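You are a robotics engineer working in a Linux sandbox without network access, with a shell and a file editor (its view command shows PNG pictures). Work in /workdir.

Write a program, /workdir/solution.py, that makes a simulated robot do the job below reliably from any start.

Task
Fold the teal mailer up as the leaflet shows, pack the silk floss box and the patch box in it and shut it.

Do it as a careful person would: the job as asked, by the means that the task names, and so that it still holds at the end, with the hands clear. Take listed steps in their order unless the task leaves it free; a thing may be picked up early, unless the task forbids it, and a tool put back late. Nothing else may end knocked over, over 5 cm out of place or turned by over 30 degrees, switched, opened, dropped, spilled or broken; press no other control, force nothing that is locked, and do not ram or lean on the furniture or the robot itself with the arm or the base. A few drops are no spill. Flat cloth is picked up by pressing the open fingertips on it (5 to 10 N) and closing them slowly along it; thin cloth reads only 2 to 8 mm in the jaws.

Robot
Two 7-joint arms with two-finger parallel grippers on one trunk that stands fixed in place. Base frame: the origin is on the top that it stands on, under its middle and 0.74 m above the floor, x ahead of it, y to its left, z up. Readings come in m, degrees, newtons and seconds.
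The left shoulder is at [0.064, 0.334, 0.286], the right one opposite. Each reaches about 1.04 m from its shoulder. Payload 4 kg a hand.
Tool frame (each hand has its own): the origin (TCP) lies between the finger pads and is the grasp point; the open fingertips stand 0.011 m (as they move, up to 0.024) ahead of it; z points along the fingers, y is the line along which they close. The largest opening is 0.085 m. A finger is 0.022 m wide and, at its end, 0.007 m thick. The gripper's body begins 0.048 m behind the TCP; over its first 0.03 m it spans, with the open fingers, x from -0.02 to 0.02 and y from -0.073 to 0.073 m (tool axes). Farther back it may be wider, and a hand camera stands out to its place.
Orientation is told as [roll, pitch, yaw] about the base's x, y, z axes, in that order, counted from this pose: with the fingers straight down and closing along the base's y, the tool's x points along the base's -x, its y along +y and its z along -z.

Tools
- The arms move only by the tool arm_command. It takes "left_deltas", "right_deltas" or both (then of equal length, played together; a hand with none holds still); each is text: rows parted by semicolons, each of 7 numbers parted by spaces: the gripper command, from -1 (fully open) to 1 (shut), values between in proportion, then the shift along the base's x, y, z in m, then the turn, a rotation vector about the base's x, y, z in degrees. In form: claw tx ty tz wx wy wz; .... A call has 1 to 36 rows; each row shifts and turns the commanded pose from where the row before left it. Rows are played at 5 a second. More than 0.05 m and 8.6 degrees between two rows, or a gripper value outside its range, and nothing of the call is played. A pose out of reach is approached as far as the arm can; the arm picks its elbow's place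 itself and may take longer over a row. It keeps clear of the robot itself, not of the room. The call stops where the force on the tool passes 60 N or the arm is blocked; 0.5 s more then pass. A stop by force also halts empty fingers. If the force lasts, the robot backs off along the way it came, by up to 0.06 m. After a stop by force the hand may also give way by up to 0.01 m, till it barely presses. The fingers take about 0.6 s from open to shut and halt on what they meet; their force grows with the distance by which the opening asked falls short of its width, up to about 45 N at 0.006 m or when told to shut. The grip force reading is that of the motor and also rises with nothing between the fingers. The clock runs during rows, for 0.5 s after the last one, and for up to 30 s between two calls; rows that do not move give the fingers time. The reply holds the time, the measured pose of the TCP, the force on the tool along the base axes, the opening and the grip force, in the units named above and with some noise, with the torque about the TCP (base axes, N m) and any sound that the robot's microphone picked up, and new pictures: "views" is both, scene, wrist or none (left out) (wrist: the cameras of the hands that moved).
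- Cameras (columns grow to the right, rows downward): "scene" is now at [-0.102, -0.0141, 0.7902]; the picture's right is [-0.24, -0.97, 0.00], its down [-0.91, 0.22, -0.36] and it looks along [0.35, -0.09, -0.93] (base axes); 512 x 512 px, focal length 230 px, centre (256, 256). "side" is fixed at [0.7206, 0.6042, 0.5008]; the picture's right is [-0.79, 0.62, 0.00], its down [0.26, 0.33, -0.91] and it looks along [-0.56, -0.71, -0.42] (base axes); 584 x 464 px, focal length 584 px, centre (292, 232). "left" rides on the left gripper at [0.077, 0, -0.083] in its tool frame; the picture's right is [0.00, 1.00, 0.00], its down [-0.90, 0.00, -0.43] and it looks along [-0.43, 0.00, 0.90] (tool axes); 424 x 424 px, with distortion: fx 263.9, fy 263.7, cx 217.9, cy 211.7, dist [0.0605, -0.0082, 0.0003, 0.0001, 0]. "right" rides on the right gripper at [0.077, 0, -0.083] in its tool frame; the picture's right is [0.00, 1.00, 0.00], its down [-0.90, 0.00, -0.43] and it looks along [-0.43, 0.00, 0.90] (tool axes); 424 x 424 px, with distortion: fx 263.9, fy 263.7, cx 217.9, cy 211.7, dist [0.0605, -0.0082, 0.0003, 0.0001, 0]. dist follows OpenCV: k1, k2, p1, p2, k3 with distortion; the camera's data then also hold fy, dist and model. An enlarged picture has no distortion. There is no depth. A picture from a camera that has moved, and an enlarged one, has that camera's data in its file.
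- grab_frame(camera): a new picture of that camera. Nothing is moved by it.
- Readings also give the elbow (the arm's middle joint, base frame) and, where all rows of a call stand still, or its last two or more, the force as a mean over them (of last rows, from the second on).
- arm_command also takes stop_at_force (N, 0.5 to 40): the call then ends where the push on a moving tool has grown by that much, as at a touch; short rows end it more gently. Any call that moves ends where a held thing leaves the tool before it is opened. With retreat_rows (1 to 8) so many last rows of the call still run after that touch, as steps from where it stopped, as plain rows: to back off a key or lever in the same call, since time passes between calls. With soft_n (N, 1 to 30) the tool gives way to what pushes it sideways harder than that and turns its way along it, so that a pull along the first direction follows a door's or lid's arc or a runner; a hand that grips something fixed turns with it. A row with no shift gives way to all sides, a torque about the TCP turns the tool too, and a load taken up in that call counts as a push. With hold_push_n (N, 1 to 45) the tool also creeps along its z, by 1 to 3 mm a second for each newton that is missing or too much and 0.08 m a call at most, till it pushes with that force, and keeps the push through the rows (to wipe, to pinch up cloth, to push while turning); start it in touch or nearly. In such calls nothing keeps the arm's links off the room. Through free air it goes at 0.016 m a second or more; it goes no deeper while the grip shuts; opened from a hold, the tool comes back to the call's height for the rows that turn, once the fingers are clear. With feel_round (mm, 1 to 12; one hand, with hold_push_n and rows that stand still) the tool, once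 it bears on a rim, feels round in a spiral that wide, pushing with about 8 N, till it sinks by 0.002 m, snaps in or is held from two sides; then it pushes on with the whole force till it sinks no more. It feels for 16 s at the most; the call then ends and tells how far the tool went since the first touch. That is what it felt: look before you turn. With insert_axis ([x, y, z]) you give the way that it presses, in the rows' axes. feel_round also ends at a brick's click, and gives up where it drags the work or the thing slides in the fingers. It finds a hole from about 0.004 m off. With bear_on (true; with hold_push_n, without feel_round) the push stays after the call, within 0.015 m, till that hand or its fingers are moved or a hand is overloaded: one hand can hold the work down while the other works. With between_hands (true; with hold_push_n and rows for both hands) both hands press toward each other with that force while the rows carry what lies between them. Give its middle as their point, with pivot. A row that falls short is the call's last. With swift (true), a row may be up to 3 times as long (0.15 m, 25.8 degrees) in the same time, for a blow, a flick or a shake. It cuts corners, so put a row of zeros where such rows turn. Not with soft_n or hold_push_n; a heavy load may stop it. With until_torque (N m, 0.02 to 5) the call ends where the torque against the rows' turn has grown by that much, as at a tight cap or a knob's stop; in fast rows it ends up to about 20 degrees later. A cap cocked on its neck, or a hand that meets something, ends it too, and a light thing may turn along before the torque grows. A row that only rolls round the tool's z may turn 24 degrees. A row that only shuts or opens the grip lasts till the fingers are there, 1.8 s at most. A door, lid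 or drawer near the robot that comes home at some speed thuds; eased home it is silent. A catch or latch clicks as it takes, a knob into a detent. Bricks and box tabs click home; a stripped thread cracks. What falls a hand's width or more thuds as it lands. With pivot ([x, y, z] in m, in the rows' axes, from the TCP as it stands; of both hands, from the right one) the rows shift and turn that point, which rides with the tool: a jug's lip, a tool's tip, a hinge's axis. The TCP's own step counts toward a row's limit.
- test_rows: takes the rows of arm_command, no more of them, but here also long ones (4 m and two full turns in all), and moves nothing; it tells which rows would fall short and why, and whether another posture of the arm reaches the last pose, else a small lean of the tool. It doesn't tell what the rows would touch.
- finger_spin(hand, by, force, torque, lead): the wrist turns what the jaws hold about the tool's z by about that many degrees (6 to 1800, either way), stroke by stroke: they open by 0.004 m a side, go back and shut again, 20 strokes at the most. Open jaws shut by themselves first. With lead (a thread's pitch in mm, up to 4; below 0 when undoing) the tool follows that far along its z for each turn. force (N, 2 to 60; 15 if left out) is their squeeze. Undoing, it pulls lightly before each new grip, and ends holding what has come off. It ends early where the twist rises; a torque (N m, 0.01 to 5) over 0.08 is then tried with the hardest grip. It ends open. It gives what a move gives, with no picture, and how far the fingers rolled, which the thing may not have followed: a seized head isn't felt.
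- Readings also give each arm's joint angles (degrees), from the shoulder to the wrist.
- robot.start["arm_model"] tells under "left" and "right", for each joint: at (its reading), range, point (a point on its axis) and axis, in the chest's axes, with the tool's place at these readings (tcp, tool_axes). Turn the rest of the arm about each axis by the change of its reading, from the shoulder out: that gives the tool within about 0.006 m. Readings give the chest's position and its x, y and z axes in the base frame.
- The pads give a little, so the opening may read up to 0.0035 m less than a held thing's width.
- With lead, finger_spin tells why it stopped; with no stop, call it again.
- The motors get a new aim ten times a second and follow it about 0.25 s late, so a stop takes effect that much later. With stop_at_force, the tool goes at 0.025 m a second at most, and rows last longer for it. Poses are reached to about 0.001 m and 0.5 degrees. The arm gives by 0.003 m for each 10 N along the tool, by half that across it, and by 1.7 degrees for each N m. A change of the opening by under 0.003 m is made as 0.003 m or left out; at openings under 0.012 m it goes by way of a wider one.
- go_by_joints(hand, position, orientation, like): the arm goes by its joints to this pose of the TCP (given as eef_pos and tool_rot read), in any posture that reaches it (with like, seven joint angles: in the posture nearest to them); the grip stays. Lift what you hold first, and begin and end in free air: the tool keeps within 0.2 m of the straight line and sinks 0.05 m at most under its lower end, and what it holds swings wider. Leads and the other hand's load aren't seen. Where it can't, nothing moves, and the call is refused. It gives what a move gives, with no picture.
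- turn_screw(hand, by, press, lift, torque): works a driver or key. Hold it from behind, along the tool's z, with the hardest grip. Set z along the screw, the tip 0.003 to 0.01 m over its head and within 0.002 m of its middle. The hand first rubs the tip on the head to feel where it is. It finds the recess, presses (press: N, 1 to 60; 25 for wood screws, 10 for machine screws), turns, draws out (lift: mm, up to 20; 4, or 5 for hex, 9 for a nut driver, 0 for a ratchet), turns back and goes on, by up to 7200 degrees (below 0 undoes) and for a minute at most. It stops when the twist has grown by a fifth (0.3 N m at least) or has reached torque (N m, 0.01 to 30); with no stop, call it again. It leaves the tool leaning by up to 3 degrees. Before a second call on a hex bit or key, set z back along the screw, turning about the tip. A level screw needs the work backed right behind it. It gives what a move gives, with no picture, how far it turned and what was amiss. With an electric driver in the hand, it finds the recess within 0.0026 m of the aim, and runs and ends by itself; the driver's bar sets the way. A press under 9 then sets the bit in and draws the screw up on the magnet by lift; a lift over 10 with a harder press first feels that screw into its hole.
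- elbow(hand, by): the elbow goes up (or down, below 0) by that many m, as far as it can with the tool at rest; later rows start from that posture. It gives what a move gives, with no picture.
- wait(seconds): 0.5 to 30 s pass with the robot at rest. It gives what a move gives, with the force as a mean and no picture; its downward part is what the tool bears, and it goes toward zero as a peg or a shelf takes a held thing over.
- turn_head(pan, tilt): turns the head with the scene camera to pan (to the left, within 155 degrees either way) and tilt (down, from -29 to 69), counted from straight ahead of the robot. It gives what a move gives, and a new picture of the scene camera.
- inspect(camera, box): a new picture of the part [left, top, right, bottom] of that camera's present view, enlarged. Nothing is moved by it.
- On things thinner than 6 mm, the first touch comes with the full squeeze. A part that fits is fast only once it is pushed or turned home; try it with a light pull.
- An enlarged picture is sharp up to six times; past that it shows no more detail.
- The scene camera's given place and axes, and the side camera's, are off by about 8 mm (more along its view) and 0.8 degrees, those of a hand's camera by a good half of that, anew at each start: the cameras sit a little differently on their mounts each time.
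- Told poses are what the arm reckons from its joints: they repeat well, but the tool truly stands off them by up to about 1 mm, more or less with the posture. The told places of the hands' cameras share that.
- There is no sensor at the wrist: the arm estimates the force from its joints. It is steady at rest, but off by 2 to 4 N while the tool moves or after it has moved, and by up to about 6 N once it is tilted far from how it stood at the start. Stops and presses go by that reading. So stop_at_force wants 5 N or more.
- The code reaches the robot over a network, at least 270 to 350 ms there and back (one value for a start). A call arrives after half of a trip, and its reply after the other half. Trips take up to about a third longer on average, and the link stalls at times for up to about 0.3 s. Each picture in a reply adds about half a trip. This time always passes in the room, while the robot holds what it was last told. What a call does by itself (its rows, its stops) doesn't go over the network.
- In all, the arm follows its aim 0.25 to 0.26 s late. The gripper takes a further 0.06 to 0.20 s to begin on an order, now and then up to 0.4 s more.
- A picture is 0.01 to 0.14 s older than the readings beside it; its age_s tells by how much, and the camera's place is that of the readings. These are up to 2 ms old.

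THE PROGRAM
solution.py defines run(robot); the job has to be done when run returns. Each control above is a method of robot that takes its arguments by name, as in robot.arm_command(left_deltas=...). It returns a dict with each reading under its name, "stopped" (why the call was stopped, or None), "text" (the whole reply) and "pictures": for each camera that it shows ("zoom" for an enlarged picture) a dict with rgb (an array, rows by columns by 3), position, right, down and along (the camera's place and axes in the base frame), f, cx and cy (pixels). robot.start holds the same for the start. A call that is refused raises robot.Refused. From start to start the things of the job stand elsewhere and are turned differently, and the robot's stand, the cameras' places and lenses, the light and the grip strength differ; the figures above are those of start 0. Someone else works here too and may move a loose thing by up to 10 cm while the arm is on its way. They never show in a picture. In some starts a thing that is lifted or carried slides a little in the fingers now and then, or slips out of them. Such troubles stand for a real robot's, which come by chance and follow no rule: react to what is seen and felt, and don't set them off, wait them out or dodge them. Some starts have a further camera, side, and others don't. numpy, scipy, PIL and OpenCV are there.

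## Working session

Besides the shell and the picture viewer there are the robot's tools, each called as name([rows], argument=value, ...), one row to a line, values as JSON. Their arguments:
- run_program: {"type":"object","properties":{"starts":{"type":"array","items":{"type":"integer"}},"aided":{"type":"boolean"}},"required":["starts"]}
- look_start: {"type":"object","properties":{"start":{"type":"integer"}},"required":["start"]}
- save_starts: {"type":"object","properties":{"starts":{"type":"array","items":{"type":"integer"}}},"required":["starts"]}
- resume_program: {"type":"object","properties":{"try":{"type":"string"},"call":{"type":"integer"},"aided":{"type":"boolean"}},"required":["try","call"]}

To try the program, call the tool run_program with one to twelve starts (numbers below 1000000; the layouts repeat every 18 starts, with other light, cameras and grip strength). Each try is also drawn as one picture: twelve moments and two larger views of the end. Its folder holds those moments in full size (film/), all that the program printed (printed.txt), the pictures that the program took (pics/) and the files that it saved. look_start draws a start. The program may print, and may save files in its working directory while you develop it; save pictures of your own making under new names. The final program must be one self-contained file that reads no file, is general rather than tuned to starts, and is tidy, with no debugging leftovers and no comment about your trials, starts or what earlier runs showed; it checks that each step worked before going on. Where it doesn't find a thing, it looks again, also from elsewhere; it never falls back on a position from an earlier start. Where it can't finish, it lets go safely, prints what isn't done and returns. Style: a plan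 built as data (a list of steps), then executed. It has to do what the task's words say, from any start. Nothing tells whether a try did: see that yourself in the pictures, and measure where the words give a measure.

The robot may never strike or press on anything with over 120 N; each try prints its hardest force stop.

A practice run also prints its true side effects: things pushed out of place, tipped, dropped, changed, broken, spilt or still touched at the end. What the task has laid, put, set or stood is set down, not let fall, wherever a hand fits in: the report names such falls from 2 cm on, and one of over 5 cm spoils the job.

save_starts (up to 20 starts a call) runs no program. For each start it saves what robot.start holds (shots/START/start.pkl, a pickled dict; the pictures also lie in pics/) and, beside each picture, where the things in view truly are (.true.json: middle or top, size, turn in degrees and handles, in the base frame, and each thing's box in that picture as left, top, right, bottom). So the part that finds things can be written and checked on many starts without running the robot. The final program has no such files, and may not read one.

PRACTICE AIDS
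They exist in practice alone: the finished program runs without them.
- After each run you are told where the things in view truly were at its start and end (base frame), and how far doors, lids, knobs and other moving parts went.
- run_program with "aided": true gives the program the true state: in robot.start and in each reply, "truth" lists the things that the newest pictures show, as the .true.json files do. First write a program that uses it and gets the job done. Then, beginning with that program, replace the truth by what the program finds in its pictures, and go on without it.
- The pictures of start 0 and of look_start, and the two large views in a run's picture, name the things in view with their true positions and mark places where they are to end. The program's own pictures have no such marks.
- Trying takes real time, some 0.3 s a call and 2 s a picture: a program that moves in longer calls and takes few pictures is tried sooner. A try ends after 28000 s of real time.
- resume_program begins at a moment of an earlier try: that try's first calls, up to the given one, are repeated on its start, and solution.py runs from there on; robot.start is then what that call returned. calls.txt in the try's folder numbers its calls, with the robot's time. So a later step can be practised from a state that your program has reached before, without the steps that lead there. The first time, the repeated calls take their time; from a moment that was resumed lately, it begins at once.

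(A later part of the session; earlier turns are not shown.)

```bash
cd /workdir; cat src/a_head.py src/b_model.py src/c_arms.py
```

```text
"""Fold the teal mailer as its leaflet shows, pack the two boxes in it and shut it.

Lengths are in metres and angles in degrees.  The mailer's own frame has its origin on the
table under the middle of its floor, x along its length and y from the front wall to the lid.
"""
import itertools
import re
from collections import namedtuple
from contextlib import contextmanager
from functools import cached_property, partial

import cv2
import numpy as np
from scipy.optimize import least_squares
from scipy.spatial.distance import cdist
from scipy.spatial.transform import Rotation

# ---------------------------------------------------------------- geometry

X, Y, UP = np.eye(3)
LEVEL = np.zeros(3)


class Failure(Exception):
    """A step could not be carried out."""


class NoRoom(Failure):
    """The hands cannot do a step where the mailer stands."""


def sin(angle):
    return np.sin(np.radians(angle))


def cos(angle):
    return np.cos(np.radians(angle))


def wrap(angle):
    return (angle + 180) % 360 - 180


def norm(v):
    return np.linalg.norm(v, axis=-1)


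def unit(v):
    return np.asarray(v, float) / max(norm(v), 1e-12)


def cross(a, b):
    return np.array([a[1] * b[2] - a[2] * b[1], a[2] * b[0] - a[0] * b[2],
                     a[0] * b[1] - a[1] * b[0]])


def angle_between(a, b):
    return np.degrees(np.arctan2(norm(cross(a, b)), a @ b))


def flat(v):
    return np.asarray(v, float) * [1, 1, 0]


def heading(azimuth):
    return np.array([cos(azimuth), sin(azimuth), 0.0])


def azimuth_of(v):
    return np.degrees(np.arctan2(v[1], v[0]))


def turn(vector):
    """The matrix of a rotation vector."""
    return cv2.Rodrigues(np.radians(np.asarray(vector, float)))[0]


def turn_between(start, end):
    return Rotation.from_matrix(end @ start.T).as_rotvec(degrees=True)


def rod(start, end, radius):
    """Obstacles are rows of spheres (x, y, z, radius); these fill a rod with round ends."""
    count = int(norm(np.subtract(end, start)) / max(0.6 * radius, 0.008)) + 2
    return np.c_[np.linspace(start, end, count), np.full(count, radius)]


def joined(*obstacles):
    return np.vstack([np.zeros((0, 4)), *obstacles])


def placed_spheres(spheres, R, t):
    return np.c_[spheres[:, :3] @ R.T + t, spheres[:, 3]]


def clearance(some, others):
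    gaps = cdist(some[:, :3], others[:, :3]) - some[:, 3:] - others[:, 3]
    return gaps.min(initial=1.0)


# ---------------------------------------------------------------- the mailer

CARD = 0.003                    # thickness
HALF_LENGTH, HALF_WIDTH = 0.0833, 0.0475        # of the floor, from crease to crease
WALL = 0.0568                   # height of a wall
EAR_X, EAR = 0.080, 0.0427      # where an ear's crease is, and its length
TOP, INNER = 0.0068, 0.0538     # the strip on top of a side wall, and the inner wall
LID, TUCK = 0.0912, 0.050
WING_X, WING = 0.0723, 0.047
LID_Y = HALF_WIDTH + WALL       # where the lid begins in the flat blank
TUCK_END = LID_Y + LID + TUCK
INNER_X = HALF_LENGTH + WALL + TOP
RIM_X, RIM_Z = HALF_LENGTH - TOP / 2, WALL + CARD       # the top of a finished side wall
SLOT_X, SLOT_SIZE = 0.0772, (0.0046, 0.022)     # the slots in the floor for the inner walls' tabs
SIDES = (1, -1)

Panel = namedtuple("Panel", "parent crease outward outline")


def both_halves(half):
    return half + [(-x, y) for x, y in reversed(half)]


def cut_blank():
    """The panels as they lie in the flat blank, each after the one that it hangs on."""
    a, b = HALF_LENGTH, HALF_WIDTH
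    top_x, inner_x, end_x = a + WALL, a + WALL + TOP, a + WALL + TOP + INNER
    tuck_y, end_y = LID_Y + LID, LID_Y + LID + TUCK
    ear = [(EAR_X, 0.0505), (0.119, 0.0505), (0.1227, 0.054), (0.1227, 0.0862),
           (0.098, 0.1005), (EAR_X, 0.1018)]
    wing = [(WING_X, 0.107), (0.0775, 0.1072), (0.088, 0.1115), (0.100, 0.121),
            (0.1105, 0.1325), (0.1193, 0.1455), (0.1193, 0.1715), (WING_X, 0.188)]
    panels = {
        "floor": (None, (0, 0), Y, both_halves([(a, -b), (a, b)])),
        "front": ("floor", (0, -b), -Y, both_halves(
            [(EAR_X, -b), (EAR_X, -0.1035), (0.0103, -0.1035), (0.0085, -0.0975),
             (0.004, -0.094)])),
        "back": ("floor", (0, b), Y, both_halves([(EAR_X, b), (EAR_X, LID_Y)])),
        "lid": ("back", (0, LID_Y), Y, both_halves([(WING_X, LID_Y), (WING_X, tuck_y)])),
        "tuck": ("lid", (0, tuck_y), Y, both_halves(
            [(0.067, tuck_y), (0.067, 0.2255), (0.0655, 0.2332), (0.0611, 0.2396),
             (0.0547, 0.244), (0.047, end_y)]))}
    for s in SIDES:
        for name, parent, x, outline in (
                ("front ear", "front", EAR_X, [(x, -y) for x, y in ear]),
                ("back ear", "back", EAR_X, ear),
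                ("wing", "lid", WING_X, wing),
                ("outer", "floor", a,
                 [(a, -0.0487), (top_x, -0.0487), (top_x, 0.0487), (a, 0.0487)]),
                ("top", ("outer", s), top_x,
                 [(top_x, -0.0445), (inner_x, -0.0445), (inner_x, 0.0445), (top_x, 0.0445)]),
                ("inner", ("top", s), inner_x,
                 [(inner_x, -0.044), (end_x, -0.0417), (end_x, 0.0417), (inner_x, 0.044)])):
            panels[name, s] = (parent, (s * x, 0), s * X, [(s * u, v) for u, v in outline])
    return {name: Panel(parent, np.r_[crease, CARD / 2], outward,
                        np.array([(u, v, CARD / 2) for u, v in outline]))
            for name, (parent, crease, outward, outline) in panels.items()}


def fill(outline):
    """Small spheres along an outline and over the area inside it."""
    rim = joined(*(rod(a, b, 0.002) for a, b in zip(outline, np.roll(outline, -1, 0))))
    contour = np.float32(outline[:, :2] * 1000)
    grid = itertools.product(*(np.arange(v.min() + 0.007, v.max(), 0.012) for v in outline.T[:2]))
    return joined(rim, *([x, y, CARD / 2, 0.002] for x, y in grid
                         if cv2.pointPolygonTest(contour, (x * 1000, y * 1000), True) > 3))


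PANELS = cut_blank()
PANEL_SPHERES = {name: fill(panel.outline) for name, panel in PANELS.items()}


class Mailer:
    """Where the mailer stands and how far each of its creases is folded."""

    def __init__(self, middle, yaw, folds=None):
        self.middle, self.yaw = flat(middle), wrap(yaw)
        self.folds = {**dict.fromkeys(PANELS, 0.0), **(folds or {})}
        self.axes = turn(yaw * UP)
        self.x, self.y = self.axes.T[:2]

    def at(self, x, y, z=0.0):
        return self.middle + self.axes @ [x, y, z]

    def folded(self, folds):
        return Mailer(self.middle, self.yaw, {**self.folds, **folds})

    def moved(self, middle, yaw):
        return Mailer(middle, yaw, self.folds)

    @cached_property
    def placings(self):
        """Per panel, the turn and shift that take it from the flat blank to the base frame."""
        placed = {None: (self.axes, self.middle)}
        for name, panel in PANELS.items():
            R, t = placed[panel.parent]
            fold = turn(cross(panel.outward, UP) * self.folds[name])
            placed[name] = (R @ fold, t + R @ (panel.crease - fold @ panel.crease))
        return placed

    def on(self, name, x, y, lift=0.0):
        """Where a point of the flat blank is now; lift is toward the panel's inner face."""
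        R, t = self.placings[name]
        return R @ [x, y, CARD / 2 + lift] + t

    def outlines(self):
        placed = self.placings
        return {name: panel.outline @ placed[name][0].T + placed[name][1]
                for name, panel in PANELS.items()}

    def spheres(self, names=PANELS):
        """The raised parts of these panels, as obstacles."""
        placed = self.placings
        cloud = joined(*(placed_spheres(PANEL_SPHERES[name], *placed[name]) for name in names))
        return cloud[cloud[:, 2] > 0.007]

    def is_at(self, place, distance):
        return norm(self.middle - place.middle) + 0.0015 * abs(wrap(self.yaw - place.yaw)) < distance

    def local(self, points):
        return (points - self.middle) @ self.axes

    def surrounds(self, point, margin=0.0):
        """Whether a point is so far inside the walls, seen from above."""
        return all(abs(self.local(point)[:2]) < np.array([HALF_LENGTH, HALF_WIDTH]) - margin)


BOX_SIZES = {"silk floss box": (0.105, 0.050, 0.016), "patch box": (0.085, 0.052, 0.016)}
Box = namedtuple("Box", "middle axes size")


def box_corners(box):
    half = np.array(box.size) / 2
    return (list(itertools.product(SIDES, repeat=3)) * half) @ box.axes.T + box.middle


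def lies_flat(box, support):
    return abs(box_corners(box)[:, 2].max() - support - box.size[2]) < 0.008


def spin_to(box, direction):
    """The least turn that lays a box along a direction."""
    return wrap(2 * (azimuth_of(direction) - azimuth_of(box.axes[:, 0]))) / 2


def box_spheres(box):
    half = np.array(box.size) / 2 - 0.006
    grid = np.array([(x, y, 0) for x in np.linspace(-half[0], half[0], 8)
                     for y in np.linspace(-half[1], half[1], 4)])
    return np.c_[grid @ box.axes.T + box.middle, np.full(len(grid), 0.009)]


# ---------------------------------------------------------------- arms and hands

HANDS = ("left", "right")
CAMERAS = ("scene", *HANDS)
OTHER = {"left": "right", "right": "left"}
WIDEST = 0.085
PAD_WIDTH, PAD_THICKNESS = 0.022, 0.0047
UPPER_ARM, FOREARM, HAND_LENGTH = 0.4208, 0.3143, 0.3095
POINTING_DOWN = np.diag([-1.0, 1.0, -1.0])

# The post that carries the scene camera: its foot, its bracket and its pole.
POST = joined(rod((0, 0, 0), (0, 0, 0.03), 0.05), rod((-0.06, 0, 0.1), (0.045, 0, 0.1), 0.025),
              rod((-0.02, 0, 0.1), (-0.11, 0, 0.85), 0.028))
# The cameras look down, so the arms keep out of the upper space farther ahead.
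UNSEEN = rod((0.62, -1, 0.56), (0.62, 1, 0.56), 0.12)
# Spheres (tool x, y, z, radius) round the gripper's body, its cameras and the wrist.
HAND_BODY = np.array(
    [(0, 0, -0.085, 0.039), (0, 0, -0.125, 0.044), (0, 0, -0.17, 0.047), (0, 0, -0.215, 0.047),
     (0, 0, -0.26, 0.047), (0, 0, -0.31, 0.06), (0.08, 0, -0.09, 0.024),
     (0.055, 0, -0.115, 0.018), (0.058, 0.028, -0.16, 0.022), (0.058, -0.028, -0.16, 0.022),
     (-0.043, 0, -0.105, 0.021), (0, 0.047, -0.068, 0.018), (0, -0.047, -0.068, 0.018),
     (0, 0.04, -0.09, 0.022), (0, -0.04, -0.09, 0.022), (0, 0.033, -0.047, 0.016),
     (0, -0.033, -0.047, 0.016)])

CAMERA_IN_TOOL = np.array([0.077, 0, -0.083])

Pose = namedtuple("Pose", "p R gap")


def tip_reach(gap):
    """How far the fingertips stand ahead of the TCP at this opening."""
    return np.sqrt(0.0575 ** 2 - (gap / 2 - 0.0055) ** 2) - 0.033


def attitude(camera, lean=LEVEL):
    """Tool axes: camera toward one level direction, wrist leaning by another (in degrees)."""
    x = unit(flat(camera))
    return turn(cross(UP, lean)) @ np.c_[x, cross(-UP, x), -UP]


def tip_at(point, R, gap=0.0, x=0.0, y=0.0):
    """The pose that puts the place (x, y) of the plane of the fingertips on a point."""
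    return Pose(point - R @ [x, y, tip_reach(gap)], R, gap)


def tip_of(pose, x=0.0, y=0.0):
    return pose.p + pose.R @ [x, y, tip_reach(pose.gap)]


def tip_corners(R, gap=0.0):
    """The outer corners of the fingertips, from the point between them."""
    return np.array([R @ [i * PAD_WIDTH / 2, j * (gap / 2 + PAD_THICKNESS), 0]
                     for i in SIDES for j in SIDES])


def shifted(pose, by):
    return pose._replace(p=pose.p + by)


def backed_off(pose, by):
    return shifted(pose, -by * pose.R[:, 2])


def standing(point, R, gap=0.0):
    """The pose in which the lowest corner of the fingertips is at a point's height."""
    return tip_at(point - tip_corners(R, gap)[:, 2].min() * UP, R, gap)


def poking(point, R):
    """The pose in which the lowest edge or corner of the shut fingertips is on a point."""
    corners = tip_corners(R)
    weights = np.exp(-corners[:, 2] / 0.001)
    return standing(point - flat(weights @ corners) / weights.sum(), R)


def looking(eye, target, above=UP):
    """The pose in which the hand camera, at `eye`, sees a target clear of the fingers."""
    sight = unit(target - eye)
    across = unit(cross(sight, above))
    pointing = turn(12 * across) @ sight
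    R = np.c_[cross(across, pointing), across, pointing]
    return Pose(eye - R @ CAMERA_IN_TOOL, R, 0.0)


def above_table(pose):
    lowest = tip_of(pose)[2] + tip_corners(pose.R, pose.gap)[:, 2].min()
    return shifted(pose, max(0, 0.001 - lowest) * UP)


def hand_spheres(pose):
    reach = tip_reach(pose.gap)
    fingers = [(0, s * (pose.gap / 2 + out), reach - back, radius) for s in SIDES
               for out, back, radius in ((0.002, 0.011, 0.011), (0.006, 0.03, 0.013),
                                         (0.015, 0.052, 0.018))]
    return placed_spheres(np.vstack([fingers, HAND_BODY]), pose.R, pose.p)


Posture = namedtuple("Posture", "elbow wrist bend cock slack zero_roll")


class Arm:
    """One arm, reckoned with its elbow up, and the pose that its hand was last sent to."""

    def __init__(self, start, side):
        model = start["arm_model"][side]
        points = np.array(model["point"]) @ np.array(start["chest axes"]) + start["chest position"]
        self.shoulder = np.r_[points[0, :2], points[1, 2]]
        self.sign = 1 if side == "left" else -1
        self.base = rod(flat(self.shoulder), self.shoulder, 0.052)
        self.parked = Pose(np.array([0.27, self.sign * 0.54, 0.31]), attitude(X), 0.0)
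        self.watching = looking(np.array([0.34, self.sign * 0.27, 0.35]), np.array([0.17, 0, 0.05]),
                                X + self.sign * Y)
        self.pose = None
        self.pressing = None
        self.cargo = joined()

    def take(self, spheres, pose):
        """From now on these spheres ride with the hand as they stand to it in this pose."""
        self.cargo = np.c_[(spheres[:, :3] - pose.p) @ pose.R, spheres[:, 3]]

    def posture(self, p, pointing):
        """Elbow and wrist for a hand, with the degrees left to the joints' ends."""
        wrist = p - HAND_LENGTH * pointing
        span = np.clip(norm(wrist - self.shoulder), 0.12, UPPER_ARM + FOREARM - 1e-3)
        along = unit(wrist - self.shoulder)
        ahead = (UPPER_ARM ** 2 - FOREARM ** 2 + span ** 2) / (2 * span)
        elbow = (self.shoulder + ahead * along
                 + np.sqrt(UPPER_ARM ** 2 - ahead ** 2) * unit(UP - along[2] * along))
        forearm = unit(wrist - elbow)
        bend, cock = np.degrees(np.arccos(np.clip(
            [unit(elbow - self.shoulder) @ forearm, forearm @ pointing], -1, 1)))
        slack = min(145 - bend, bend - 20, 117 - cock, cock - 12,
                    300 * (norm(flat(wrist - self.shoulder)) - 0.12))
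        return Posture(elbow, wrist, bend, cock, slack,
                       unit(forearm - (forearm @ pointing) * pointing))

    def roll(self, pose):
        """The angle of the last joint."""
        zero, (camera, _, pointing) = self.posture(pose.p, pose.R[:, 2]).zero_roll, pose.R.T
        return np.degrees(np.arctan2(cross(zero, camera) @ pointing, zero @ camera))

    def joints(self, pose):
        pointing = pose.R[:, 2]
        elbow, wrist, bend, cock = self.posture(pose.p, pointing)[:4]
        out, upper, forearm = unit(flat(wrist - self.shoulder)), elbow - self.shoulder, wrist - elbow
        aside = cross(UP, out)
        twist = np.arctan2(pointing @ aside, pointing @ cross(aside, unit(forearm)))
        return [-self.sign * azimuth_of(out), np.degrees(np.arctan2(upper @ out, upper[2])), 0,
                bend, self.sign * np.degrees(twist), cock, self.sign * self.roll(pose)]

    def slack(self, pose):
        return min(self.posture(pose.p, pose.R[:, 2]).slack, (170 - abs(self.roll(pose))) / 2)

    def links(self, pose, elbow=None):
        posture = self.posture(pose.p, pose.R[:, 2])
        elbow = posture.elbow if elbow is None else elbow
        return joined(rod(self.shoulder, elbow, 0.07), rod(elbow, posture.wrist, 0.055))

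    def spheres(self, pose, elbow=None):
        return joined(self.base, self.links(pose, elbow), hand_spheres(pose))

    def room(self, pose, obstacles):
        """The least distance of hand and arm from the obstacles and from the arm's own base."""
        hand = joined(hand_spheres(pose), placed_spheres(self.cargo, pose.R, pose.p))
        return min(clearance(joined(hand, self.links(pose)), obstacles), clearance(hand, self.base),
                   (hand[6:, 2] - hand[6:, 3]).min())

    def blend(self, start, end, rolls, swing=False):
        """Poses from start to end, straight or swinging round the base, rolling evenly."""
        angles = [azimuth_of(pose.p - self.shoulder) * swing for pose in (start, end)]
        (p0, z0), (p1, z1) = (np.array([pose.p - self.shoulder, pose.R[:, 2]]) @ turn(angle * UP)
                              for pose, angle in zip((start, end), angles))
        count = int(max(norm(end.p - start.p) / 0.04, abs(rolls[1] - rolls[0]) / 15,
                        abs(angles[1] - angles[0]) / 8, norm(z1 - z0) / 0.12)) + 1
        poses = []
        for k in np.arange(1, count) / count:
            swung = turn(np.interp(k, (0, 1), angles) * UP)
            p, z = self.shoulder + swung @ (p0 + k * (p1 - p0)), swung @ unit(z0 + k * (z1 - z0))
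            x = turn(z * np.interp(k, (0, 1), rolls)) @ self.posture(p, z).zero_roll
            poses.append(Pose(p, np.c_[x, cross(z, x), z], end.gap))
        return poses + [end]


class Rig:
    """Moves both hands through lists of absolute poses and keeps what the robot reports."""

    def __init__(self, robot):
        self.robot = robot
        self.reading = robot.start
        self.arms = {side: Arm(robot.start, side) for side in HANDS}
        self.furniture, self.table_outline = UNSEEN, None
        for side, arm in self.arms.items():
            arm.pose = self.measured(side)

    def note(self, reply):
        self.reading = reply
        return reply

    def wait(self, seconds):
        self.note(self.robot.wait(seconds=seconds))

    def measured(self, side):
        R = Rotation.from_euler("xyz", self.reading[side + "_tool_rot"], degrees=True).as_matrix()
        return Pose(np.array(self.reading[side + "_eef_pos"]), R @ POINTING_DOWN,
                    float(np.clip(self.reading[side + "_finger_gap"], 0, WIDEST)))

    def steps(self, side, path, step):
        """The path cut into poses that are one row apart."""
        pose, poses = self.arms[side].pose, []
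        for goal in path:
            spin = turn_between(pose.R, goal.R)
            count = max(1, int(np.ceil(max(norm(goal.p - pose.p) / step, norm(spin) / 8.4) - 1e-6)))
            poses += [Pose(pose.p + k * (goal.p - pose.p), turn(k * spin) @ pose.R, goal.gap)
                      for k in np.arange(1, count + 1) / count]
            pose = goal
        return poses

    def play(self, side, path, step=0.03, **options):
        """Follow a path, `step` metres a row; tells why the hand was stopped, if it was.

        Card that slides off the fingers ends a call too; then the rest is played."""
        arm, stops = self.arms[side], 0
        while path:
            path = self.steps(side, path, step)
            poses = [arm.pose] + path[:36]
            shifts = np.diff(np.round([pose.p - arm.pose.p for pose in poses], 4), axis=0)
            rows = [np.r_[1 - 2 * b.gap / WIDEST, shift, turn_between(a.R, b.R)]
                    for a, b, shift in zip(poses, poses[1:], shifts)]
            text = "; ".join(" ".join(f"{v:.5f}" for v in row) for row in rows)
            reply = self.note(self.robot.arm_command(
                **{side + "_deltas": text}, views="none", **options))
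            stopped = reply["stopped"]
            if "out of reach" in reply["text"] and norm(self.measured(side).p - poses[-1].p) > 0.004:
                stopped = stopped or "out of reach"
            if not stopped:
                arm.pose, path = poses[-1]._replace(p=arm.pose.p + shifts.sum(0)), path[36:]
                continue
            row = re.search(r"row (\d+)", stopped)
            done = min(int(row.group(1)), len(rows)) - 1 if row else 0
            arm.pose, stops = self.measured(side)._replace(gap=path[done].gap), stops + 1
            if "left the tool" not in stopped or len(arm.cargo) or stops > 5:
                return stopped
            if not arm.pressing:
                self.keep_pressing(OTHER[side])
            path = path[done:]
        return None

    def move(self, side, path, step=0.03):
        stopped = self.play(side, path, step)
        if stopped:
            raise Failure(f"the {side} hand was stopped: {stopped}")

    def withdraw(self, side, by, gap=None, step=0.02):
        """Back the hand off from where it is."""
        pose, self.arms[side].pressing = self.arms[side].pose, None
        self.play(side, [Pose(self.measured(side).p + by, pose.R, pose.gap if gap is None else gap)],
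                  step)

    def over_table(self, point):
        """How far inside the table's edges a point is, seen from above."""
        return cv2.pointPolygonTest(self.table_outline, tuple(point[:2]), True)

    def fixtures(self):
        return joined(POST, self.furniture, *(arm.base for arm in self.arms.values()))

    def obstacles(self, side, *things, alone=False):
        other = self.arms[OTHER[side]]
        return joined(POST, self.furniture, other.spheres(other.parked if alone else other.pose),
                      *things)

    def fits(self, side, poses, *things, room=0.008, alone=False):
        """Whether the arm can take these poses; `alone` reckons with the other one parked."""
        arm = self.arms[side]
        if any(arm.slack(pose) < 2 for pose in poses):
            return False
        obstacles = self.obstacles(side, *things, alone=alone)
        return all(arm.room(pose, obstacles) > room for pose in poses)

    def routes(self, side, goal):
        """Ways to a pose: straight, then ever higher and wider arches."""
        arm = self.arms[side]
        start = arm.pose._replace(gap=goal.gap)
        roll = arm.roll(start)
        roll += 360 * round((arm.sign * self.reading[side + "_joint angles"][6] - roll) / 360)
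        rolls = (roll, arm.roll(goal))
        yield arm.blend(start, goal, rolls)
        for height, bulge, swing in itertools.product(
                (0.12, 0.2, 0.28), (0, 0.08, 0.16), (False, True)):
            a, b = (shifted(pose, max(0, height - pose.p[2]) * UP) for pose in (start, goal))
            turns = (roll + wrap(arm.roll(a) - roll), rolls[1] + wrap(arm.roll(b) - rolls[1]))
            over = arm.blend(a, b, turns, swing)
            over = [shifted(pose, bulge * sin(180 * (i + 1) / len(over)) * X)
                    for i, pose in enumerate(over)]
            yield (arm.blend(start, a, (roll, turns[0])) + over
                   + arm.blend(b, goal, (turns[1], rolls[1])))
        chance = np.random.default_rng(0)
        for _ in range(150):
            a, b = (Pose(pose.p - chance.uniform(0.02, 0.2) * pose.R[:, 2] + chance.normal(0, 0.04, 3),
                         turn(chance.normal(0, 12, 3)) @ pose.R, goal.gap) for pose in (start, goal))
            turns = (roll + wrap(arm.roll(a) - roll), rolls[1] + wrap(arm.roll(b) - rolls[1]))
            yield (arm.blend(start, a, (roll, turns[0])) + arm.blend(a, b, turns, chance.random() < 0.5)
                   + arm.blend(b, goal, (turns[1], rolls[1])))

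    def find_route(self, side, goal, *things):
        """The roomiest way to a pose, clear of the robot, the furniture and the things, or None.

        What the hand carries stays well over the table if it can."""
        arm, obstacles = self.arms[side], self.obstacles(side, *things)

        def margin(pose):
            room = min(arm.room(pose, obstacles), arm.slack(pose) / 450)
            if len(arm.cargo):
                inside = self.over_table(pose.p + pose.R @ arm.cargo[:, :3].mean(0))
                room = min(room, max(0.006, 0.006 + inside / 6))
            return room

        ends = [(pose.p, margin(pose) - 0.002) for pose in (arm.pose._replace(gap=goal.gap), goal)]
        best = (-0.016, None)
        for route in self.routes(side, goal):
            merit = np.inf
            for pose in route:
                wanted = min(0.02, *(had + 0.1 * norm(pose.p - p) for p, had in ends))
                merit = min(merit, margin(pose) - wanted)
                if merit <= best[0]:
                    break
            best = max(best, (merit, route), key=lambda entry: entry[0])
            if merit >= 0:
                break
        if best[0] < 0: print('TIGHT',side,round(best[0],4),arm.pose.p,goal.p) #DBG
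        return best[1]

    def follow(self, side, route):
        """Move through free air, and put the elbow up again if it has swung aside.

        Where the upper arm stands upright, it can be untwisted with the hand nearly at rest."""
        arm = self.arms[side]
        self.move(side, route, 0.03 if len(arm.cargo) else 0.048)
        pose = self.measured(side)
        joints, twist = arm.joints(pose), self.reading[side + "_joint angles"][2]
        if abs(joints[1]) < 15 and abs(twist) > 40 and pose.p[2] > 0.25 and not len(arm.cargo):
            before=self.reading[side + "_joint angles"] #DBG
            self.note(self.robot.go_by_joints(
                hand=side, position=self.reading[side + "_eef_pos"],
                orientation=self.reading[side + "_tool_rot"], like=[float(v) for v in joints]))
            print('   UNTWIST',side,np.round(before),np.round(joints),np.round(self.reading[side + "_joint angles"]),(self.measured(side).p-arm.pose.p).round(4),turn_between(arm.pose.R,self.measured(side).R).round(1)) #DBG
            arm.pose = self.measured(side)._replace(gap=arm.pose.gap)
        elif norm(arm.posture(pose.p, pose.R[:, 2]).elbow - self.reading[side + "_elbow"]) > 0.07:
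            self.note(self.robot.elbow(hand=side, by=0.3))
            print('   RAISED',side,arm.posture(pose.p, pose.R[:, 2]).elbow,self.reading[side + "_elbow"]) #DBG

    def travel(self, side, goal, *things):
        route = self.find_route(side, goal, *things)
        if not route:
            raise Failure(f"no free way for the {side} hand")
        self.follow(side, route)

    def is_near(self, side, pose, distance):
        now = self.arms[side].pose
        return norm(now.p - pose.p) + norm(turn_between(now.R, pose.R)) / 500 < distance

    def go(self, side, goal, *things):
        """Travel to a pose; the other hand is parked first if it is in the way."""
        if self.is_near(side, goal, 0.004):
            return
        route = self.fits(side, [goal], room=0.002) and self.find_route(side, goal, *things)
        if route:
            self.follow(side, route)
        else:
            self.travel(OTHER[side], self.arms[OTHER[side]].parked, *things)
            self.travel(side, goal, *things)

    def make_room(self, side, path, *things):
        """Park the other hand if this one would meet it on a path."""
        if not self.fits(side, path, room=0.02):
            self.go(OTHER[side], self.arms[OTHER[side]].parked, *things)

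    def press(self, side, pose):
        """Bear down where the fingertips just touch in this pose; the arm is the spring."""
        self.move(side, [shifted(pose, 0.006 * UP)])
        self.move(side, [shifted(pose, -0.009 * UP)] * 2, 0.005)
        self.arms[side].pressing = self.arms[side].pose

    def keep_pressing(self, side):
        """A stop takes the load off both arms, so a hand that holds the work presses anew."""
        arm = self.arms[side]
        arm.pose = self.measured(side)._replace(gap=arm.pose.gap)
        if arm.pressing:
            self.play(side, [arm.pressing], 0.005)

    def let_go(self):
        """Put down what the hands hold and draw them back from whatever they touch."""
        for side in sorted(HANDS, key=lambda side: self.arms[side].pressing is not None):
            arm, pose = self.arms[side], self.measured(side)
            gripping = pose.gap > arm.pose.gap + 0.0025
            if len(arm.cargo) and gripping:
                height = placed_spheres(arm.cargo, pose.R, pose.p)[:, 2].min() - 0.008
                self.play(side, [shifted(arm.pose, -height * UP)], 0.01, stop_at_force=8)
            arm.cargo = joined()
            if pose.p[2] < 0.26:
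                self.withdraw(side, LEVEL, min(WIDEST, pose.gap + 0.012 * gripping))
                self.withdraw(side, 0.04 * UP - 0.04 * pose.R[:, 2])
```

```bash
cd /workdir; cat src/d_eyes.py src/d_fit.py src/d_sight.py src/d_things.py
```

```text
# ---------------------------------------------------------------- cameras

# axes: right, down, along; robot: spheres round those of its parts that may hide something
View = namedtuple("View", "camera rgb position axes f centre robot")


def view_of(camera, picture, robot=None):
    return View(camera, picture["rgb"], np.array(picture["position"]),
                np.array([picture["right"], picture["down"], picture["along"]]),
                picture["f"], np.array([picture["cx"], picture["cy"]]), robot)


def project(view, points):
    local = (points - view.position) @ view.axes.T
    return view.centre + view.f * local[..., :2] / np.maximum(local[..., 2:], 0.01)


def corrected(view, error):
    """A view whose camera sits off its told place by a shift and a turn in its own axes."""
    return view._replace(position=view.position + error[:3] @ view.axes,
                         axes=turn(error[3:]) @ view.axes)


class Eyes:
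    """Takes undistorted pictures of parts of the room, with the cameras' errors taken out."""

    def __init__(self, rig):
        self.rig = rig
        self.errors = {camera: np.zeros(6) for camera in CAMERAS}
        self.frames = {side: view_of(side, rig.robot.grab_frame(camera=side)["pictures"][side])
                       for side in HANDS}
        self.held = {side: rig.measured(side) for side in HANDS}
        self.turn_head(0)

    def turn_head(self, pan):
        reply = self.rig.note(self.rig.robot.turn_head(pan=pan, tilt=69))
        self.frames["scene"] = view_of("scene", reply["pictures"]["scene"])

    def frame(self, camera):
        """The camera's whole view, from where it is now."""
        frame = self.frames[camera]
        if camera in HANDS:
            then, now = self.held[camera], self.rig.measured(camera)
            spin = now.R @ then.R.T
            return frame._replace(position=now.p + spin @ (frame.position - then.p),
                                  axes=frame.axes @ spin.T)
        return frame

    def snapshot(self, camera, points=None):
        """A picture of all the camera's view, or of the part that holds these points."""
        rig, frame = self.rig, self.frame(camera)
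        size = len(frame.rgb)
        pixels = np.array([[0, 0], [size, size]]) if points is None else project(frame, points)
        low, high = np.clip([pixels.min(0), pixels.max(0)], 0, size)
        span = int(np.clip(max(high - low), size / 5, size))
        corner = np.clip((low + high - span) / 2, 0, size - span).astype(int).tolist()
        reply = rig.robot.inspect(camera=camera, box=corner + [v + span for v in corner])
        robot = joined(POST[POST[:, 2] < 0.5], *(
            arm.spheres(rig.measured(side), rig.reading[side + "_elbow"])
            for side, arm in rig.arms.items()))
        return corrected(view_of(camera, reply["pictures"]["zoom"], robot), self.errors[camera])


# ---------------------------------------------------------------- fitting drawings to pictures

def tealness(rgb):
    """About 0.45 on the mailer, 0 on grey things and -0.4 on wood."""
    r, g, b = cv2.split(np.float32(rgb))
    return (np.minimum(g, b) - r) / (g + 10)


def ramp(values, low, high):
    return np.uint8(255 * np.clip((values - low) / (high - low), 0, 1))


def covered(view, spheres, margin=0.008):
    """The pixels in which these spheres appear."""
    size = len(view.rgb)
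    grid = (np.arange(0, size, 4) + 1.5)
    pixels = np.dstack(np.meshgrid(grid, grid))
    rays = np.dstack([(pixels - view.centre) / view.f, np.ones(pixels.shape[:2])]) @ view.axes
    toward, radii = spheres[:, :3] - view.position, spheres[:, 3] + margin
    outside = norm(toward) > radii + 0.02
    grazing = np.sqrt(norm(toward[outside]) ** 2 - radii[outside] ** 2)
    hits = (rays / norm(rays)[..., None] @ toward[outside].T > grazing).any(-1)
    return cv2.resize(np.uint8(hits), (size, size), interpolation=cv2.INTER_NEAREST) > 0


def behind_robot(view):
    """The pixels in which the robot, which is grey or dark, may be hiding something."""
    brightness = view.rgb.max(-1)
    return covered(view, view.robot) & (
        (abs(tealness(view.rgb)) < 0.25) | (brightness < 0.45 * np.percentile(brightness, 80)))


def raster(view, points):
    """Pixel places in sixteenths, as OpenCV's drawing takes them."""
    return np.int32(np.clip(16 * project(view, points), -1e5, 1e5))


class Evidence:
    """Where a picture shows a thing's colour, and where something else may be hiding it."""

    def __init__(self, view, seen, hidden, target):
        self.view, self.seen, self.hidden = view, seen, np.uint8(hidden)
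        self.pixel = 1000 * max(norm(target - view.position), 0.15) / view.f     # in millimetres
        self.shrunk = [seen]
        for _ in range(6):
            self.shrunk.append(cv2.pyrDown(self.shrunk[-1]))

    def misfit(self, drawing, blur):
        """Blurred differences of a drawing; their squares add up to an area in square mm."""
        level = int(np.clip(np.round(np.log2(1700 * blur / self.pixel)), 1, 6))
        image = cv2.copyTo(self.seen, self.hidden, drawing)
        for _ in range(level):
            image = cv2.pyrDown(image)
        return (np.float32(image) - self.shrunk[level]).ravel() * (self.pixel * 2 ** level / 255)


def misfit_of(evidences, drawings, blur):
    return np.concatenate([evidence.misfit(drawing, blur)
                           for evidence, drawing in zip(evidences, drawings)])


def borne_out(evidences, drawings):
    """The share of the drawings, where nothing hides them, that has the colour in the pictures."""
    seen = visible = 0.0
    for evidence, drawing in zip(evidences, drawings):
        inside = (drawing > 0) & (evidence.hidden == 0)
        visible += inside.sum() * evidence.pixel ** 2
        seen += (evidence.seen[inside] > 127).sum() * evidence.pixel ** 2
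    return seen / (visible + 1)


def descend(misfit, values, per_metre, blurs, free=None):
    """Gauss-Newton steps on misfit(values, blur), from coarse to fine.

    `per_metre` tells how much each value has to change to shift the drawing by a metre."""
    values = np.array(values, float)
    for blur in blurs:
        nudges = np.diag(0.7 * blur * np.asarray(per_metre))[slice(None) if free is None else free]
        now = misfit(values, blur)
        for _ in range(6):
            slopes = np.array([misfit(values + nudge, blur) - misfit(values - nudge, blur)
                               for nudge in nudges]) / 2
            curvature = (slopes @ slopes.T).astype(float)
            step = -np.linalg.solve(curvature + 0.01 * np.diag(np.diag(curvature) + 1), slopes @ now)
            tried = [values + share * np.clip(step, -4, 4) @ nudges for share in (0.4, 1, 2)]
            best = min(((misfit(v, blur), v) for v in tried), key=lambda entry: entry[0] @ entry[0])
            if best[0] @ best[0] >= now @ now:
                break
            now, values = best
            if abs(step).max() < 0.25:
                break
    return values


# ---------------------------------------------------------------- seeing the mailer

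def cut_edges():
    """Short pieces of the card's cut edges: their panels' numbers, corners and outward normals."""
    slot = np.array([(1, 1), (1, -1), (-1, -1), (-1, 1)]) * SLOT_SIZE / 2
    pieces = [(0, [(s * SLOT_X + 0.7 * x, y, CARD) for x, y in slot], UP) for s in SIDES]
    for number, (name, panel) in enumerate(PANELS.items()):
        creases = [other for other in PANELS.values() if other.parent == name]
        creases += [panel] * (panel.parent is not None)
        winding = np.sign(cv2.contourArea(np.float32(panel.outline[:, :2]), oriented=True))
        for a, b in zip(panel.outline, np.roll(panel.outline, -1, 0)):
            if not any(abs(([a, b] - other.crease) @ other.outward).max() < 1e-5 for other in creases):
                ends = np.linspace(a, b, int(norm(b - a) / 0.009) + 2)
                pieces += [(number, [p - CARD / 2 * UP, q - CARD / 2 * UP, q + CARD / 2 * UP,
                                     p + CARD / 2 * UP], winding * unit(cross(b - a, UP)))
                           for p, q in zip(ends, ends[1:])]
    return map(np.array, zip(*pieces))


def panel_map():
    """Which panel each square millimetre of the flat blank belongs to, from -0.3 m on."""
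    numbers = np.full((600, 600), -1, np.int32)
    for number, panel in enumerate(PANELS.values()):
        cv2.fillPoly(numbers, [np.int32(1000 * panel.outline[:, :2] + 300)], number)
    return numbers


EDGE_PANELS, EDGE_CORNERS, EDGE_NORMALS = cut_edges()
PANEL_MAP = panel_map()
CREASES = list(PANELS)[1:]
# How far the farthest card that a crease moves is from it, about.
LEVERS = np.array([{"back": 0.14, "lid": 0.11, "outer": 0.09}.get(
    name if isinstance(name, str) else name[0], 0.045) for name in CREASES])


def draw_mailer(views, mailer):
    """Per view, a picture of where the mailer is teal: on its faces, but not on its cut edges."""
    R, t = map(np.array, zip(*(mailer.placings[name] for name in PANELS)))
    faces = [(panel.outline + side * CARD / 2 * UP) @ R[i].T + t[i]
             for i, panel in enumerate(PANELS.values()) for side in SIDES]
    corners = EDGE_CORNERS @ R[EDGE_PANELS].transpose(0, 2, 1) + t[EDGE_PANELS, None]
    normals = np.einsum("nij,nj->ni", R[EDGE_PANELS], EDGE_NORMALS)
    middles, numbers = corners.mean(1) + 0.001 * normals, np.arange(len(PANELS))[:, None]
    ends = np.cumsum([len(face) for face in faces])[:-1]
    for view in views:
        image = np.zeros(view.rgb.shape[:2], np.uint8)
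        for face in np.split(raster(view, np.vstack(faces)), ends):
            cv2.fillPoly(image, [face], 255, shift=4)
        facing = ((view.position - middles) * normals).sum(1) > 0
        eye, spots = ((points - t[:, None]) @ R for points in (view.position, middles[facing]))
        share = (eye[..., 2] - CARD / 2) / (eye[..., 2] - spots[..., 2] + 1e-9)
        crossings = np.int32(np.clip(1000 * (eye + share[..., None] * (spots - eye)) + 300, 0, 599))
        behind = ((PANEL_MAP[crossings[..., 1], crossings[..., 0]] == numbers)
                  & (share > 0) & (share < 0.998)).any(0)
        yield cv2.fillPoly(cv2.erode(image, None), list(raster(view, corners[facing][~behind])), 0,
                           shift=4)


def mailer_evidence(view, mailer, boxes=()):
    teal = tealness(view.rgb)
    by_boxes = np.uint8(covered(view, joined(*map(box_spheres, boxes))))
    for name in BOX_SIZES if boxes else ():
        for patch in box_patches(name, view.rgb):
            cv2.polylines(cv2.fillConvexPoly(by_boxes, patch, 1), [patch], True, 1, 5)
    return Evidence(view, ramp(teal, 0.1, 0.3), (behind_robot(view) | by_boxes) & (teal < 0.25),
                    mailer.middle)


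def mailer_values(mailer):
    return np.r_[mailer.middle[:2], mailer.yaw, [mailer.folds[name] for name in CREASES]]


def mailer_of(values):
    return Mailer([*values[:2], 0], values[2], dict(zip(CREASES, values[3:])))


MAILER_PER_METRE = np.r_[1, 1, np.degrees(1 / np.r_[0.12, LEVERS])]
PLACE = [0, 1, 2]


def search_mailer(view, guess):
    """The place at which the mailer, folded as guessed, best covers the teal in a scene picture."""
    top = view._replace(rgb=np.zeros((400, 400, 3)), axes=np.array([-Y, -X, -UP]), f=160,
                        centre=np.array([200.0, 240.0]))
    spread = np.array([(x, y, 0) for x in (0, 0.3) for y in (-0.3, 0.3)])
    warp = cv2.getPerspectiveTransform(*(np.float32(project(v, spread)) for v in (view, top)))
    evidence = mailer_evidence(view, guess)
    votes = cv2.warpPerspective(np.float32(evidence.seen / 255 - 0.5) * (1 - evidence.hidden),
                                warp, (400, 400))
    middle, best = project(top, guess.middle).astype(int), []
    for yaw in range(0, 360, 10):
        drawing, = draw_mailer([top._replace(centre=top.centre - middle + 70)],
                               guess.moved(guess.middle, yaw))
        scores = cv2.filter2D(votes, -1, np.float32(drawing[:141, :141]), borderType=cv2.BORDER_CONSTANT)
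        _, score, _, peak = cv2.minMaxLoc(scores)
        shift = (peak - middle) @ top.axes[:2] * top.position[2] / top.f
        best.append((score, guess.moved(guess.middle + shift, yaw)))
    return max(best, key=lambda entry: entry[0])[1]


def fit_place(evidences, mailer, blurs):
    views = [evidence.view for evidence in evidences]
    return mailer_of(descend(
        lambda values, blur: misfit_of(evidences, draw_mailer(views, mailer_of(values)), blur),
        mailer_values(mailer), MAILER_PER_METRE, blurs, PLACE))


def fit_folds(evidences, guess):
    """Fit place and folds; a fold that the pictures do not show stays as guessed."""
    views, expected = [evidence.view for evidence in evidences], mailer_values(guess)

    def misfit(values, blur):
        doubt = np.float32(4 * np.arcsinh((values - expected)[3:] / 8))
        return np.r_[misfit_of(evidences, draw_mailer(views, mailer_of(values)), blur), doubt]

    values = descend(misfit, expected, MAILER_PER_METRE, (0.005,))
    for _ in range(3):
        before = values
        for i, nudge in enumerate(np.eye(len(values))[3:], 3):
            values = min([values] + [values + (angle - values[i]) * nudge
                                     for angle in range(-48, 175, 9)],
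                         key=lambda values: norm(misfit(values, 0.004)))
        if abs(values - before).max() < 6:
            break
        values = descend(misfit, values, MAILER_PER_METRE, (0.005,))
    return mailer_of(descend(misfit, values, MAILER_PER_METRE, (0.0025,)))


def find_place(views, guess, boxes=(), least=0.85):
    """The mailer, folded as guessed, where the pictures show it near the guess; or None."""
    evidences = [mailer_evidence(view, guess, boxes) for view in views]
    mailer = fit_place(evidences, guess, (0.016, 0.005))
    return mailer if borne_out(evidences, draw_mailer(views, mailer)) > least else None


def track_mailer(views, guess, boxes, least):
    """The mailer's place and folds, or None if the pictures do not bear them out."""
    evidences = [mailer_evidence(view, guess, boxes) for view in views]
    mailer = fit_folds(evidences, fit_place(evidences, guess, (0.02, 0.008)))
    print('   borne',round(borne_out(evidences, draw_mailer(views, mailer)),3)) if borne_out(evidences, draw_mailer(views, mailer))<0.945 else 0 #DBG
    return mailer if borne_out(evidences, draw_mailer(views, mailer)) > least else None


def calibrate(views, blank):
    """The blank's place and the cameras' errors that make all views of it agree."""
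    evidences = [mailer_evidence(view, blank) for view in views]
    usual = np.concatenate([np.repeat([0.008, 0.8], 3) * (1 if camera == "scene" else 0.55)
                            for camera in CAMERAS])

    def unpack(values):
        return blank.moved([*values[:2], 0], values[2]), dict(zip(CAMERAS, values[3:].reshape(-1, 6)))

    def misfit(values, blur):
        mailer, errors = unpack(values)
        drawings = draw_mailer([corrected(view, errors[view.camera]) for view in views], mailer)
        return np.r_[misfit_of(evidences, drawings, blur), np.float32(3 * values[3:] / usual)]

    per_metre = np.r_[MAILER_PER_METRE[:3], np.tile([1, 1, 3, 120, 120, 400], len(CAMERAS))]
    return unpack(descend(misfit, np.r_[mailer_values(blank)[:3], 0 * usual], per_metre,
                          (0.012, 0.005, 0.002, 0.002)))


# ---------------------------------------------------------------- seeing the boxes and the table

def colours(rgb):
    """Hue (0 is red, 1 yellow), saturation and brightness, counted from those of the table's wood."""
    r, g, b = cv2.split(np.float32(rgb))
    fullness = r - np.minimum(g, b)
    hue, saturation = (g - b) / (abs(fullness) + 3), fullness / (r + 10)
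    wood = (saturation > 0.27) & (saturation < 0.56) & (hue > 0.3) & (hue < 0.67)
    return [values - np.median(np.r_[values[wood], usual])
            for values, usual in ((hue, 0.54), (saturation, 0.4), (np.log(r + 5), 5))]


def box_patches(name, rgb):
    """Outlines of the patches in a box's colour: pink, or yellower and fuller than the wood."""
    hue, saturation, _ = colours(rgb)
    mask = ((hue < -0.57) & (saturation > -0.15) if name == "patch box"
            else (hue > 0.085) & (saturation > 0.06))
    kernel = np.ones((3, 3))
    mask = cv2.morphologyEx(cv2.morphologyEx(np.uint8(mask), cv2.MORPH_CLOSE, kernel),
                            cv2.MORPH_OPEN, kernel)
    contours = cv2.findContours(mask, cv2.RETR_EXTERNAL, cv2.CHAIN_APPROX_SIMPLE)[0]
    return [cv2.convexHull(contour)[:, 0] for contour in contours if cv2.contourArea(contour) > 40]


def on_level(view, pixels, height):
    """Where the rays through these pixels come down to a height."""
    rays = np.c_[(pixels - view.centre) / view.f, np.ones(len(pixels))] @ view.axes
    return view.position + rays * (height - view.position[2]) / np.minimum(rays[:, 2:], -0.01)


def box_guesses(name, views, support):
    """Where a box would lie on a support of that height, for each patch of about its size."""
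    length, width, height = size = BOX_SIZES[name]
    guesses = []
    for view in views:
        for patch in box_patches(name, view.rgb):
            top = on_level(view, patch, support + height)
            (x, y), sides, angle = cv2.minAreaRect(np.float32(top[:, :2]))
            middle = np.array([x, y, support + height / 2])
            if (0.25 < np.prod(sides) / (length * width) < 2.5 and -0.1 < x < 0.6 and abs(y) < 0.95
                    and all(norm(middle - other.middle) > 0.03 for other in guesses)):
                guesses.append(Box(middle, turn((angle + 90 * (sides[0] < sides[1])) * UP), size))
    return guesses


def draw_box(views, box):
    corners = box_corners(box)
    for view in views:
        ahead = (corners - view.position) @ view.axes[2] > 0.03
        yield cv2.fillConvexPoly(np.zeros(view.rgb.shape[:2], np.uint8),
                                 cv2.convexHull(raster(view, corners)), 255 * int(ahead.all()), shift=4)


def fit_box(name, views, guess, free, turns=(LEVEL,)):
    """The box fitted to the pictures, and how well it and its colour overlap there.

    `free` picks from its shifts along its own three axes and its turns about them;
    the fit is begun from each of the `turns`."""
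    evidences = []
    for view, drawing in zip(views, draw_box(views, guess)):
        seen = np.zeros_like(drawing)
        for patch in box_patches(name, view.rgb):
            if (cv2.fillConvexPoly(np.zeros_like(drawing), patch, 255) & drawing).any():
                cv2.fillConvexPoly(seen, patch, 255)
        teal = cv2.dilate(np.uint8(tealness(view.rgb) > 0.25), np.ones((5, 5))) > 0
        evidences.append(Evidence(view, seen, (behind_robot(view) | teal) & (seen == 0), guess.middle))

    def box_of(values):
        return Box(guess.middle + guess.axes @ values[:3], guess.axes @ turn(values[3:]), guess.size)

    def misfit(values, blur):
        return misfit_of(evidences, draw_box(views, box_of(values)), blur)

    values = min((descend(misfit, np.r_[LEVEL, begin], np.repeat([1, 1400], 3),
                          (0.012, 0.004, 0.0015), free) for begin in turns),
                 key=lambda values: norm(misfit(values, 0.0015)))
    area = sum(evidence.seen.sum() / 255 * evidence.pixel ** 2 for evidence in evidences)
    return box_of(values), 1 - norm(misfit(values, 0.0015)) ** 2 / (area + 1)


def spot_box(name, views, mailer, support):
    """The box as the pictures show it, or None; `support` is the level in the mailer.

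    If it is not plainly lying there or on the table, it may be leaning on the mailer."""
    fits = [fit_box(name, views, guess, [0, 1, 5], (LEVEL, 90 * UP))
            for level in (0, support) for guess in box_guesses(name, views, level)
            if mailer.surrounds(guess.middle, 0.012) == (level > 0)]
    if len(views) > 1 and all(overlap < 0.95 for _, overlap in fits):
        for guess in box_guesses(name, views, 0.03):
            if mailer.surrounds(guess.middle, -0.06):
                box, overlap = fit_box(name, views, guess, None, (LEVEL, 50 * X, -50 * X, 90 * UP))
                fits.append((box, overlap - 0.04))
    print('   fits',name,[(b.middle.round(3),round(b.axes[2,2],2),round(o,2)) for b,o in fits]) if len(fits)!=1 or fits[0][1]<0.85 else 0 #DBG
    box, overlap = max(fits, key=lambda entry: entry[1], default=(None, 0))
    return box if overlap > 0.8 else None


def find_table(view):
    """The outline of the wooden top, and a wall that leans back wherever a thing stands ahead."""
    cell = 0.005
    xs, ys = np.arange(-0.3, 0.8, cell), np.arange(-1.1, 1.1, cell)
    pixels = np.float32(project(view, np.dstack([*np.meshgrid(xs, ys), np.zeros((len(ys), len(xs)))])))
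    hue, saturation, brightness = colours(view.rgb)
    wood = (abs(hue) < 0.13) & (abs(saturation) < 0.11) & (brightness > -0.5)
    grey = (saturation < -0.17) & (tealness(view.rgb) < 0.15) & ~covered(view, view.robot, 0.015)
    wood, grey = (cv2.morphologyEx(cv2.remap(np.uint8(mask), pixels, None, cv2.INTER_NEAREST),
                                   cv2.MORPH_OPEN, np.ones((4, 4)))
                  for mask in (wood, grey))
    parts = cv2.connectedComponents(wood)[1]
    near = np.isin(parts, parts[:, abs(xs - 0.15) < 0.1]) & (wood > 0)
    outline = cv2.convexHull(cv2.findNonZero(np.uint8(near)))
    top = cv2.erode(cv2.fillConvexPoly(np.zeros_like(wood), outline, 1), np.ones((9, 9)))
    taken = ((grey & top) * (xs > 0.27) > 0)[::4]
    feet = [(xs[row.argmax()], y) for y, row in zip(ys[::4], taken) if row.any()]
    return np.float32(outline * cell + [xs[0], ys[0]]), joined(
        *(rod((x + 0.02, y, 0), (x + 0.115, y, 0.26), 0.022)[::2] for x, y in feet if x < 0.5))
```

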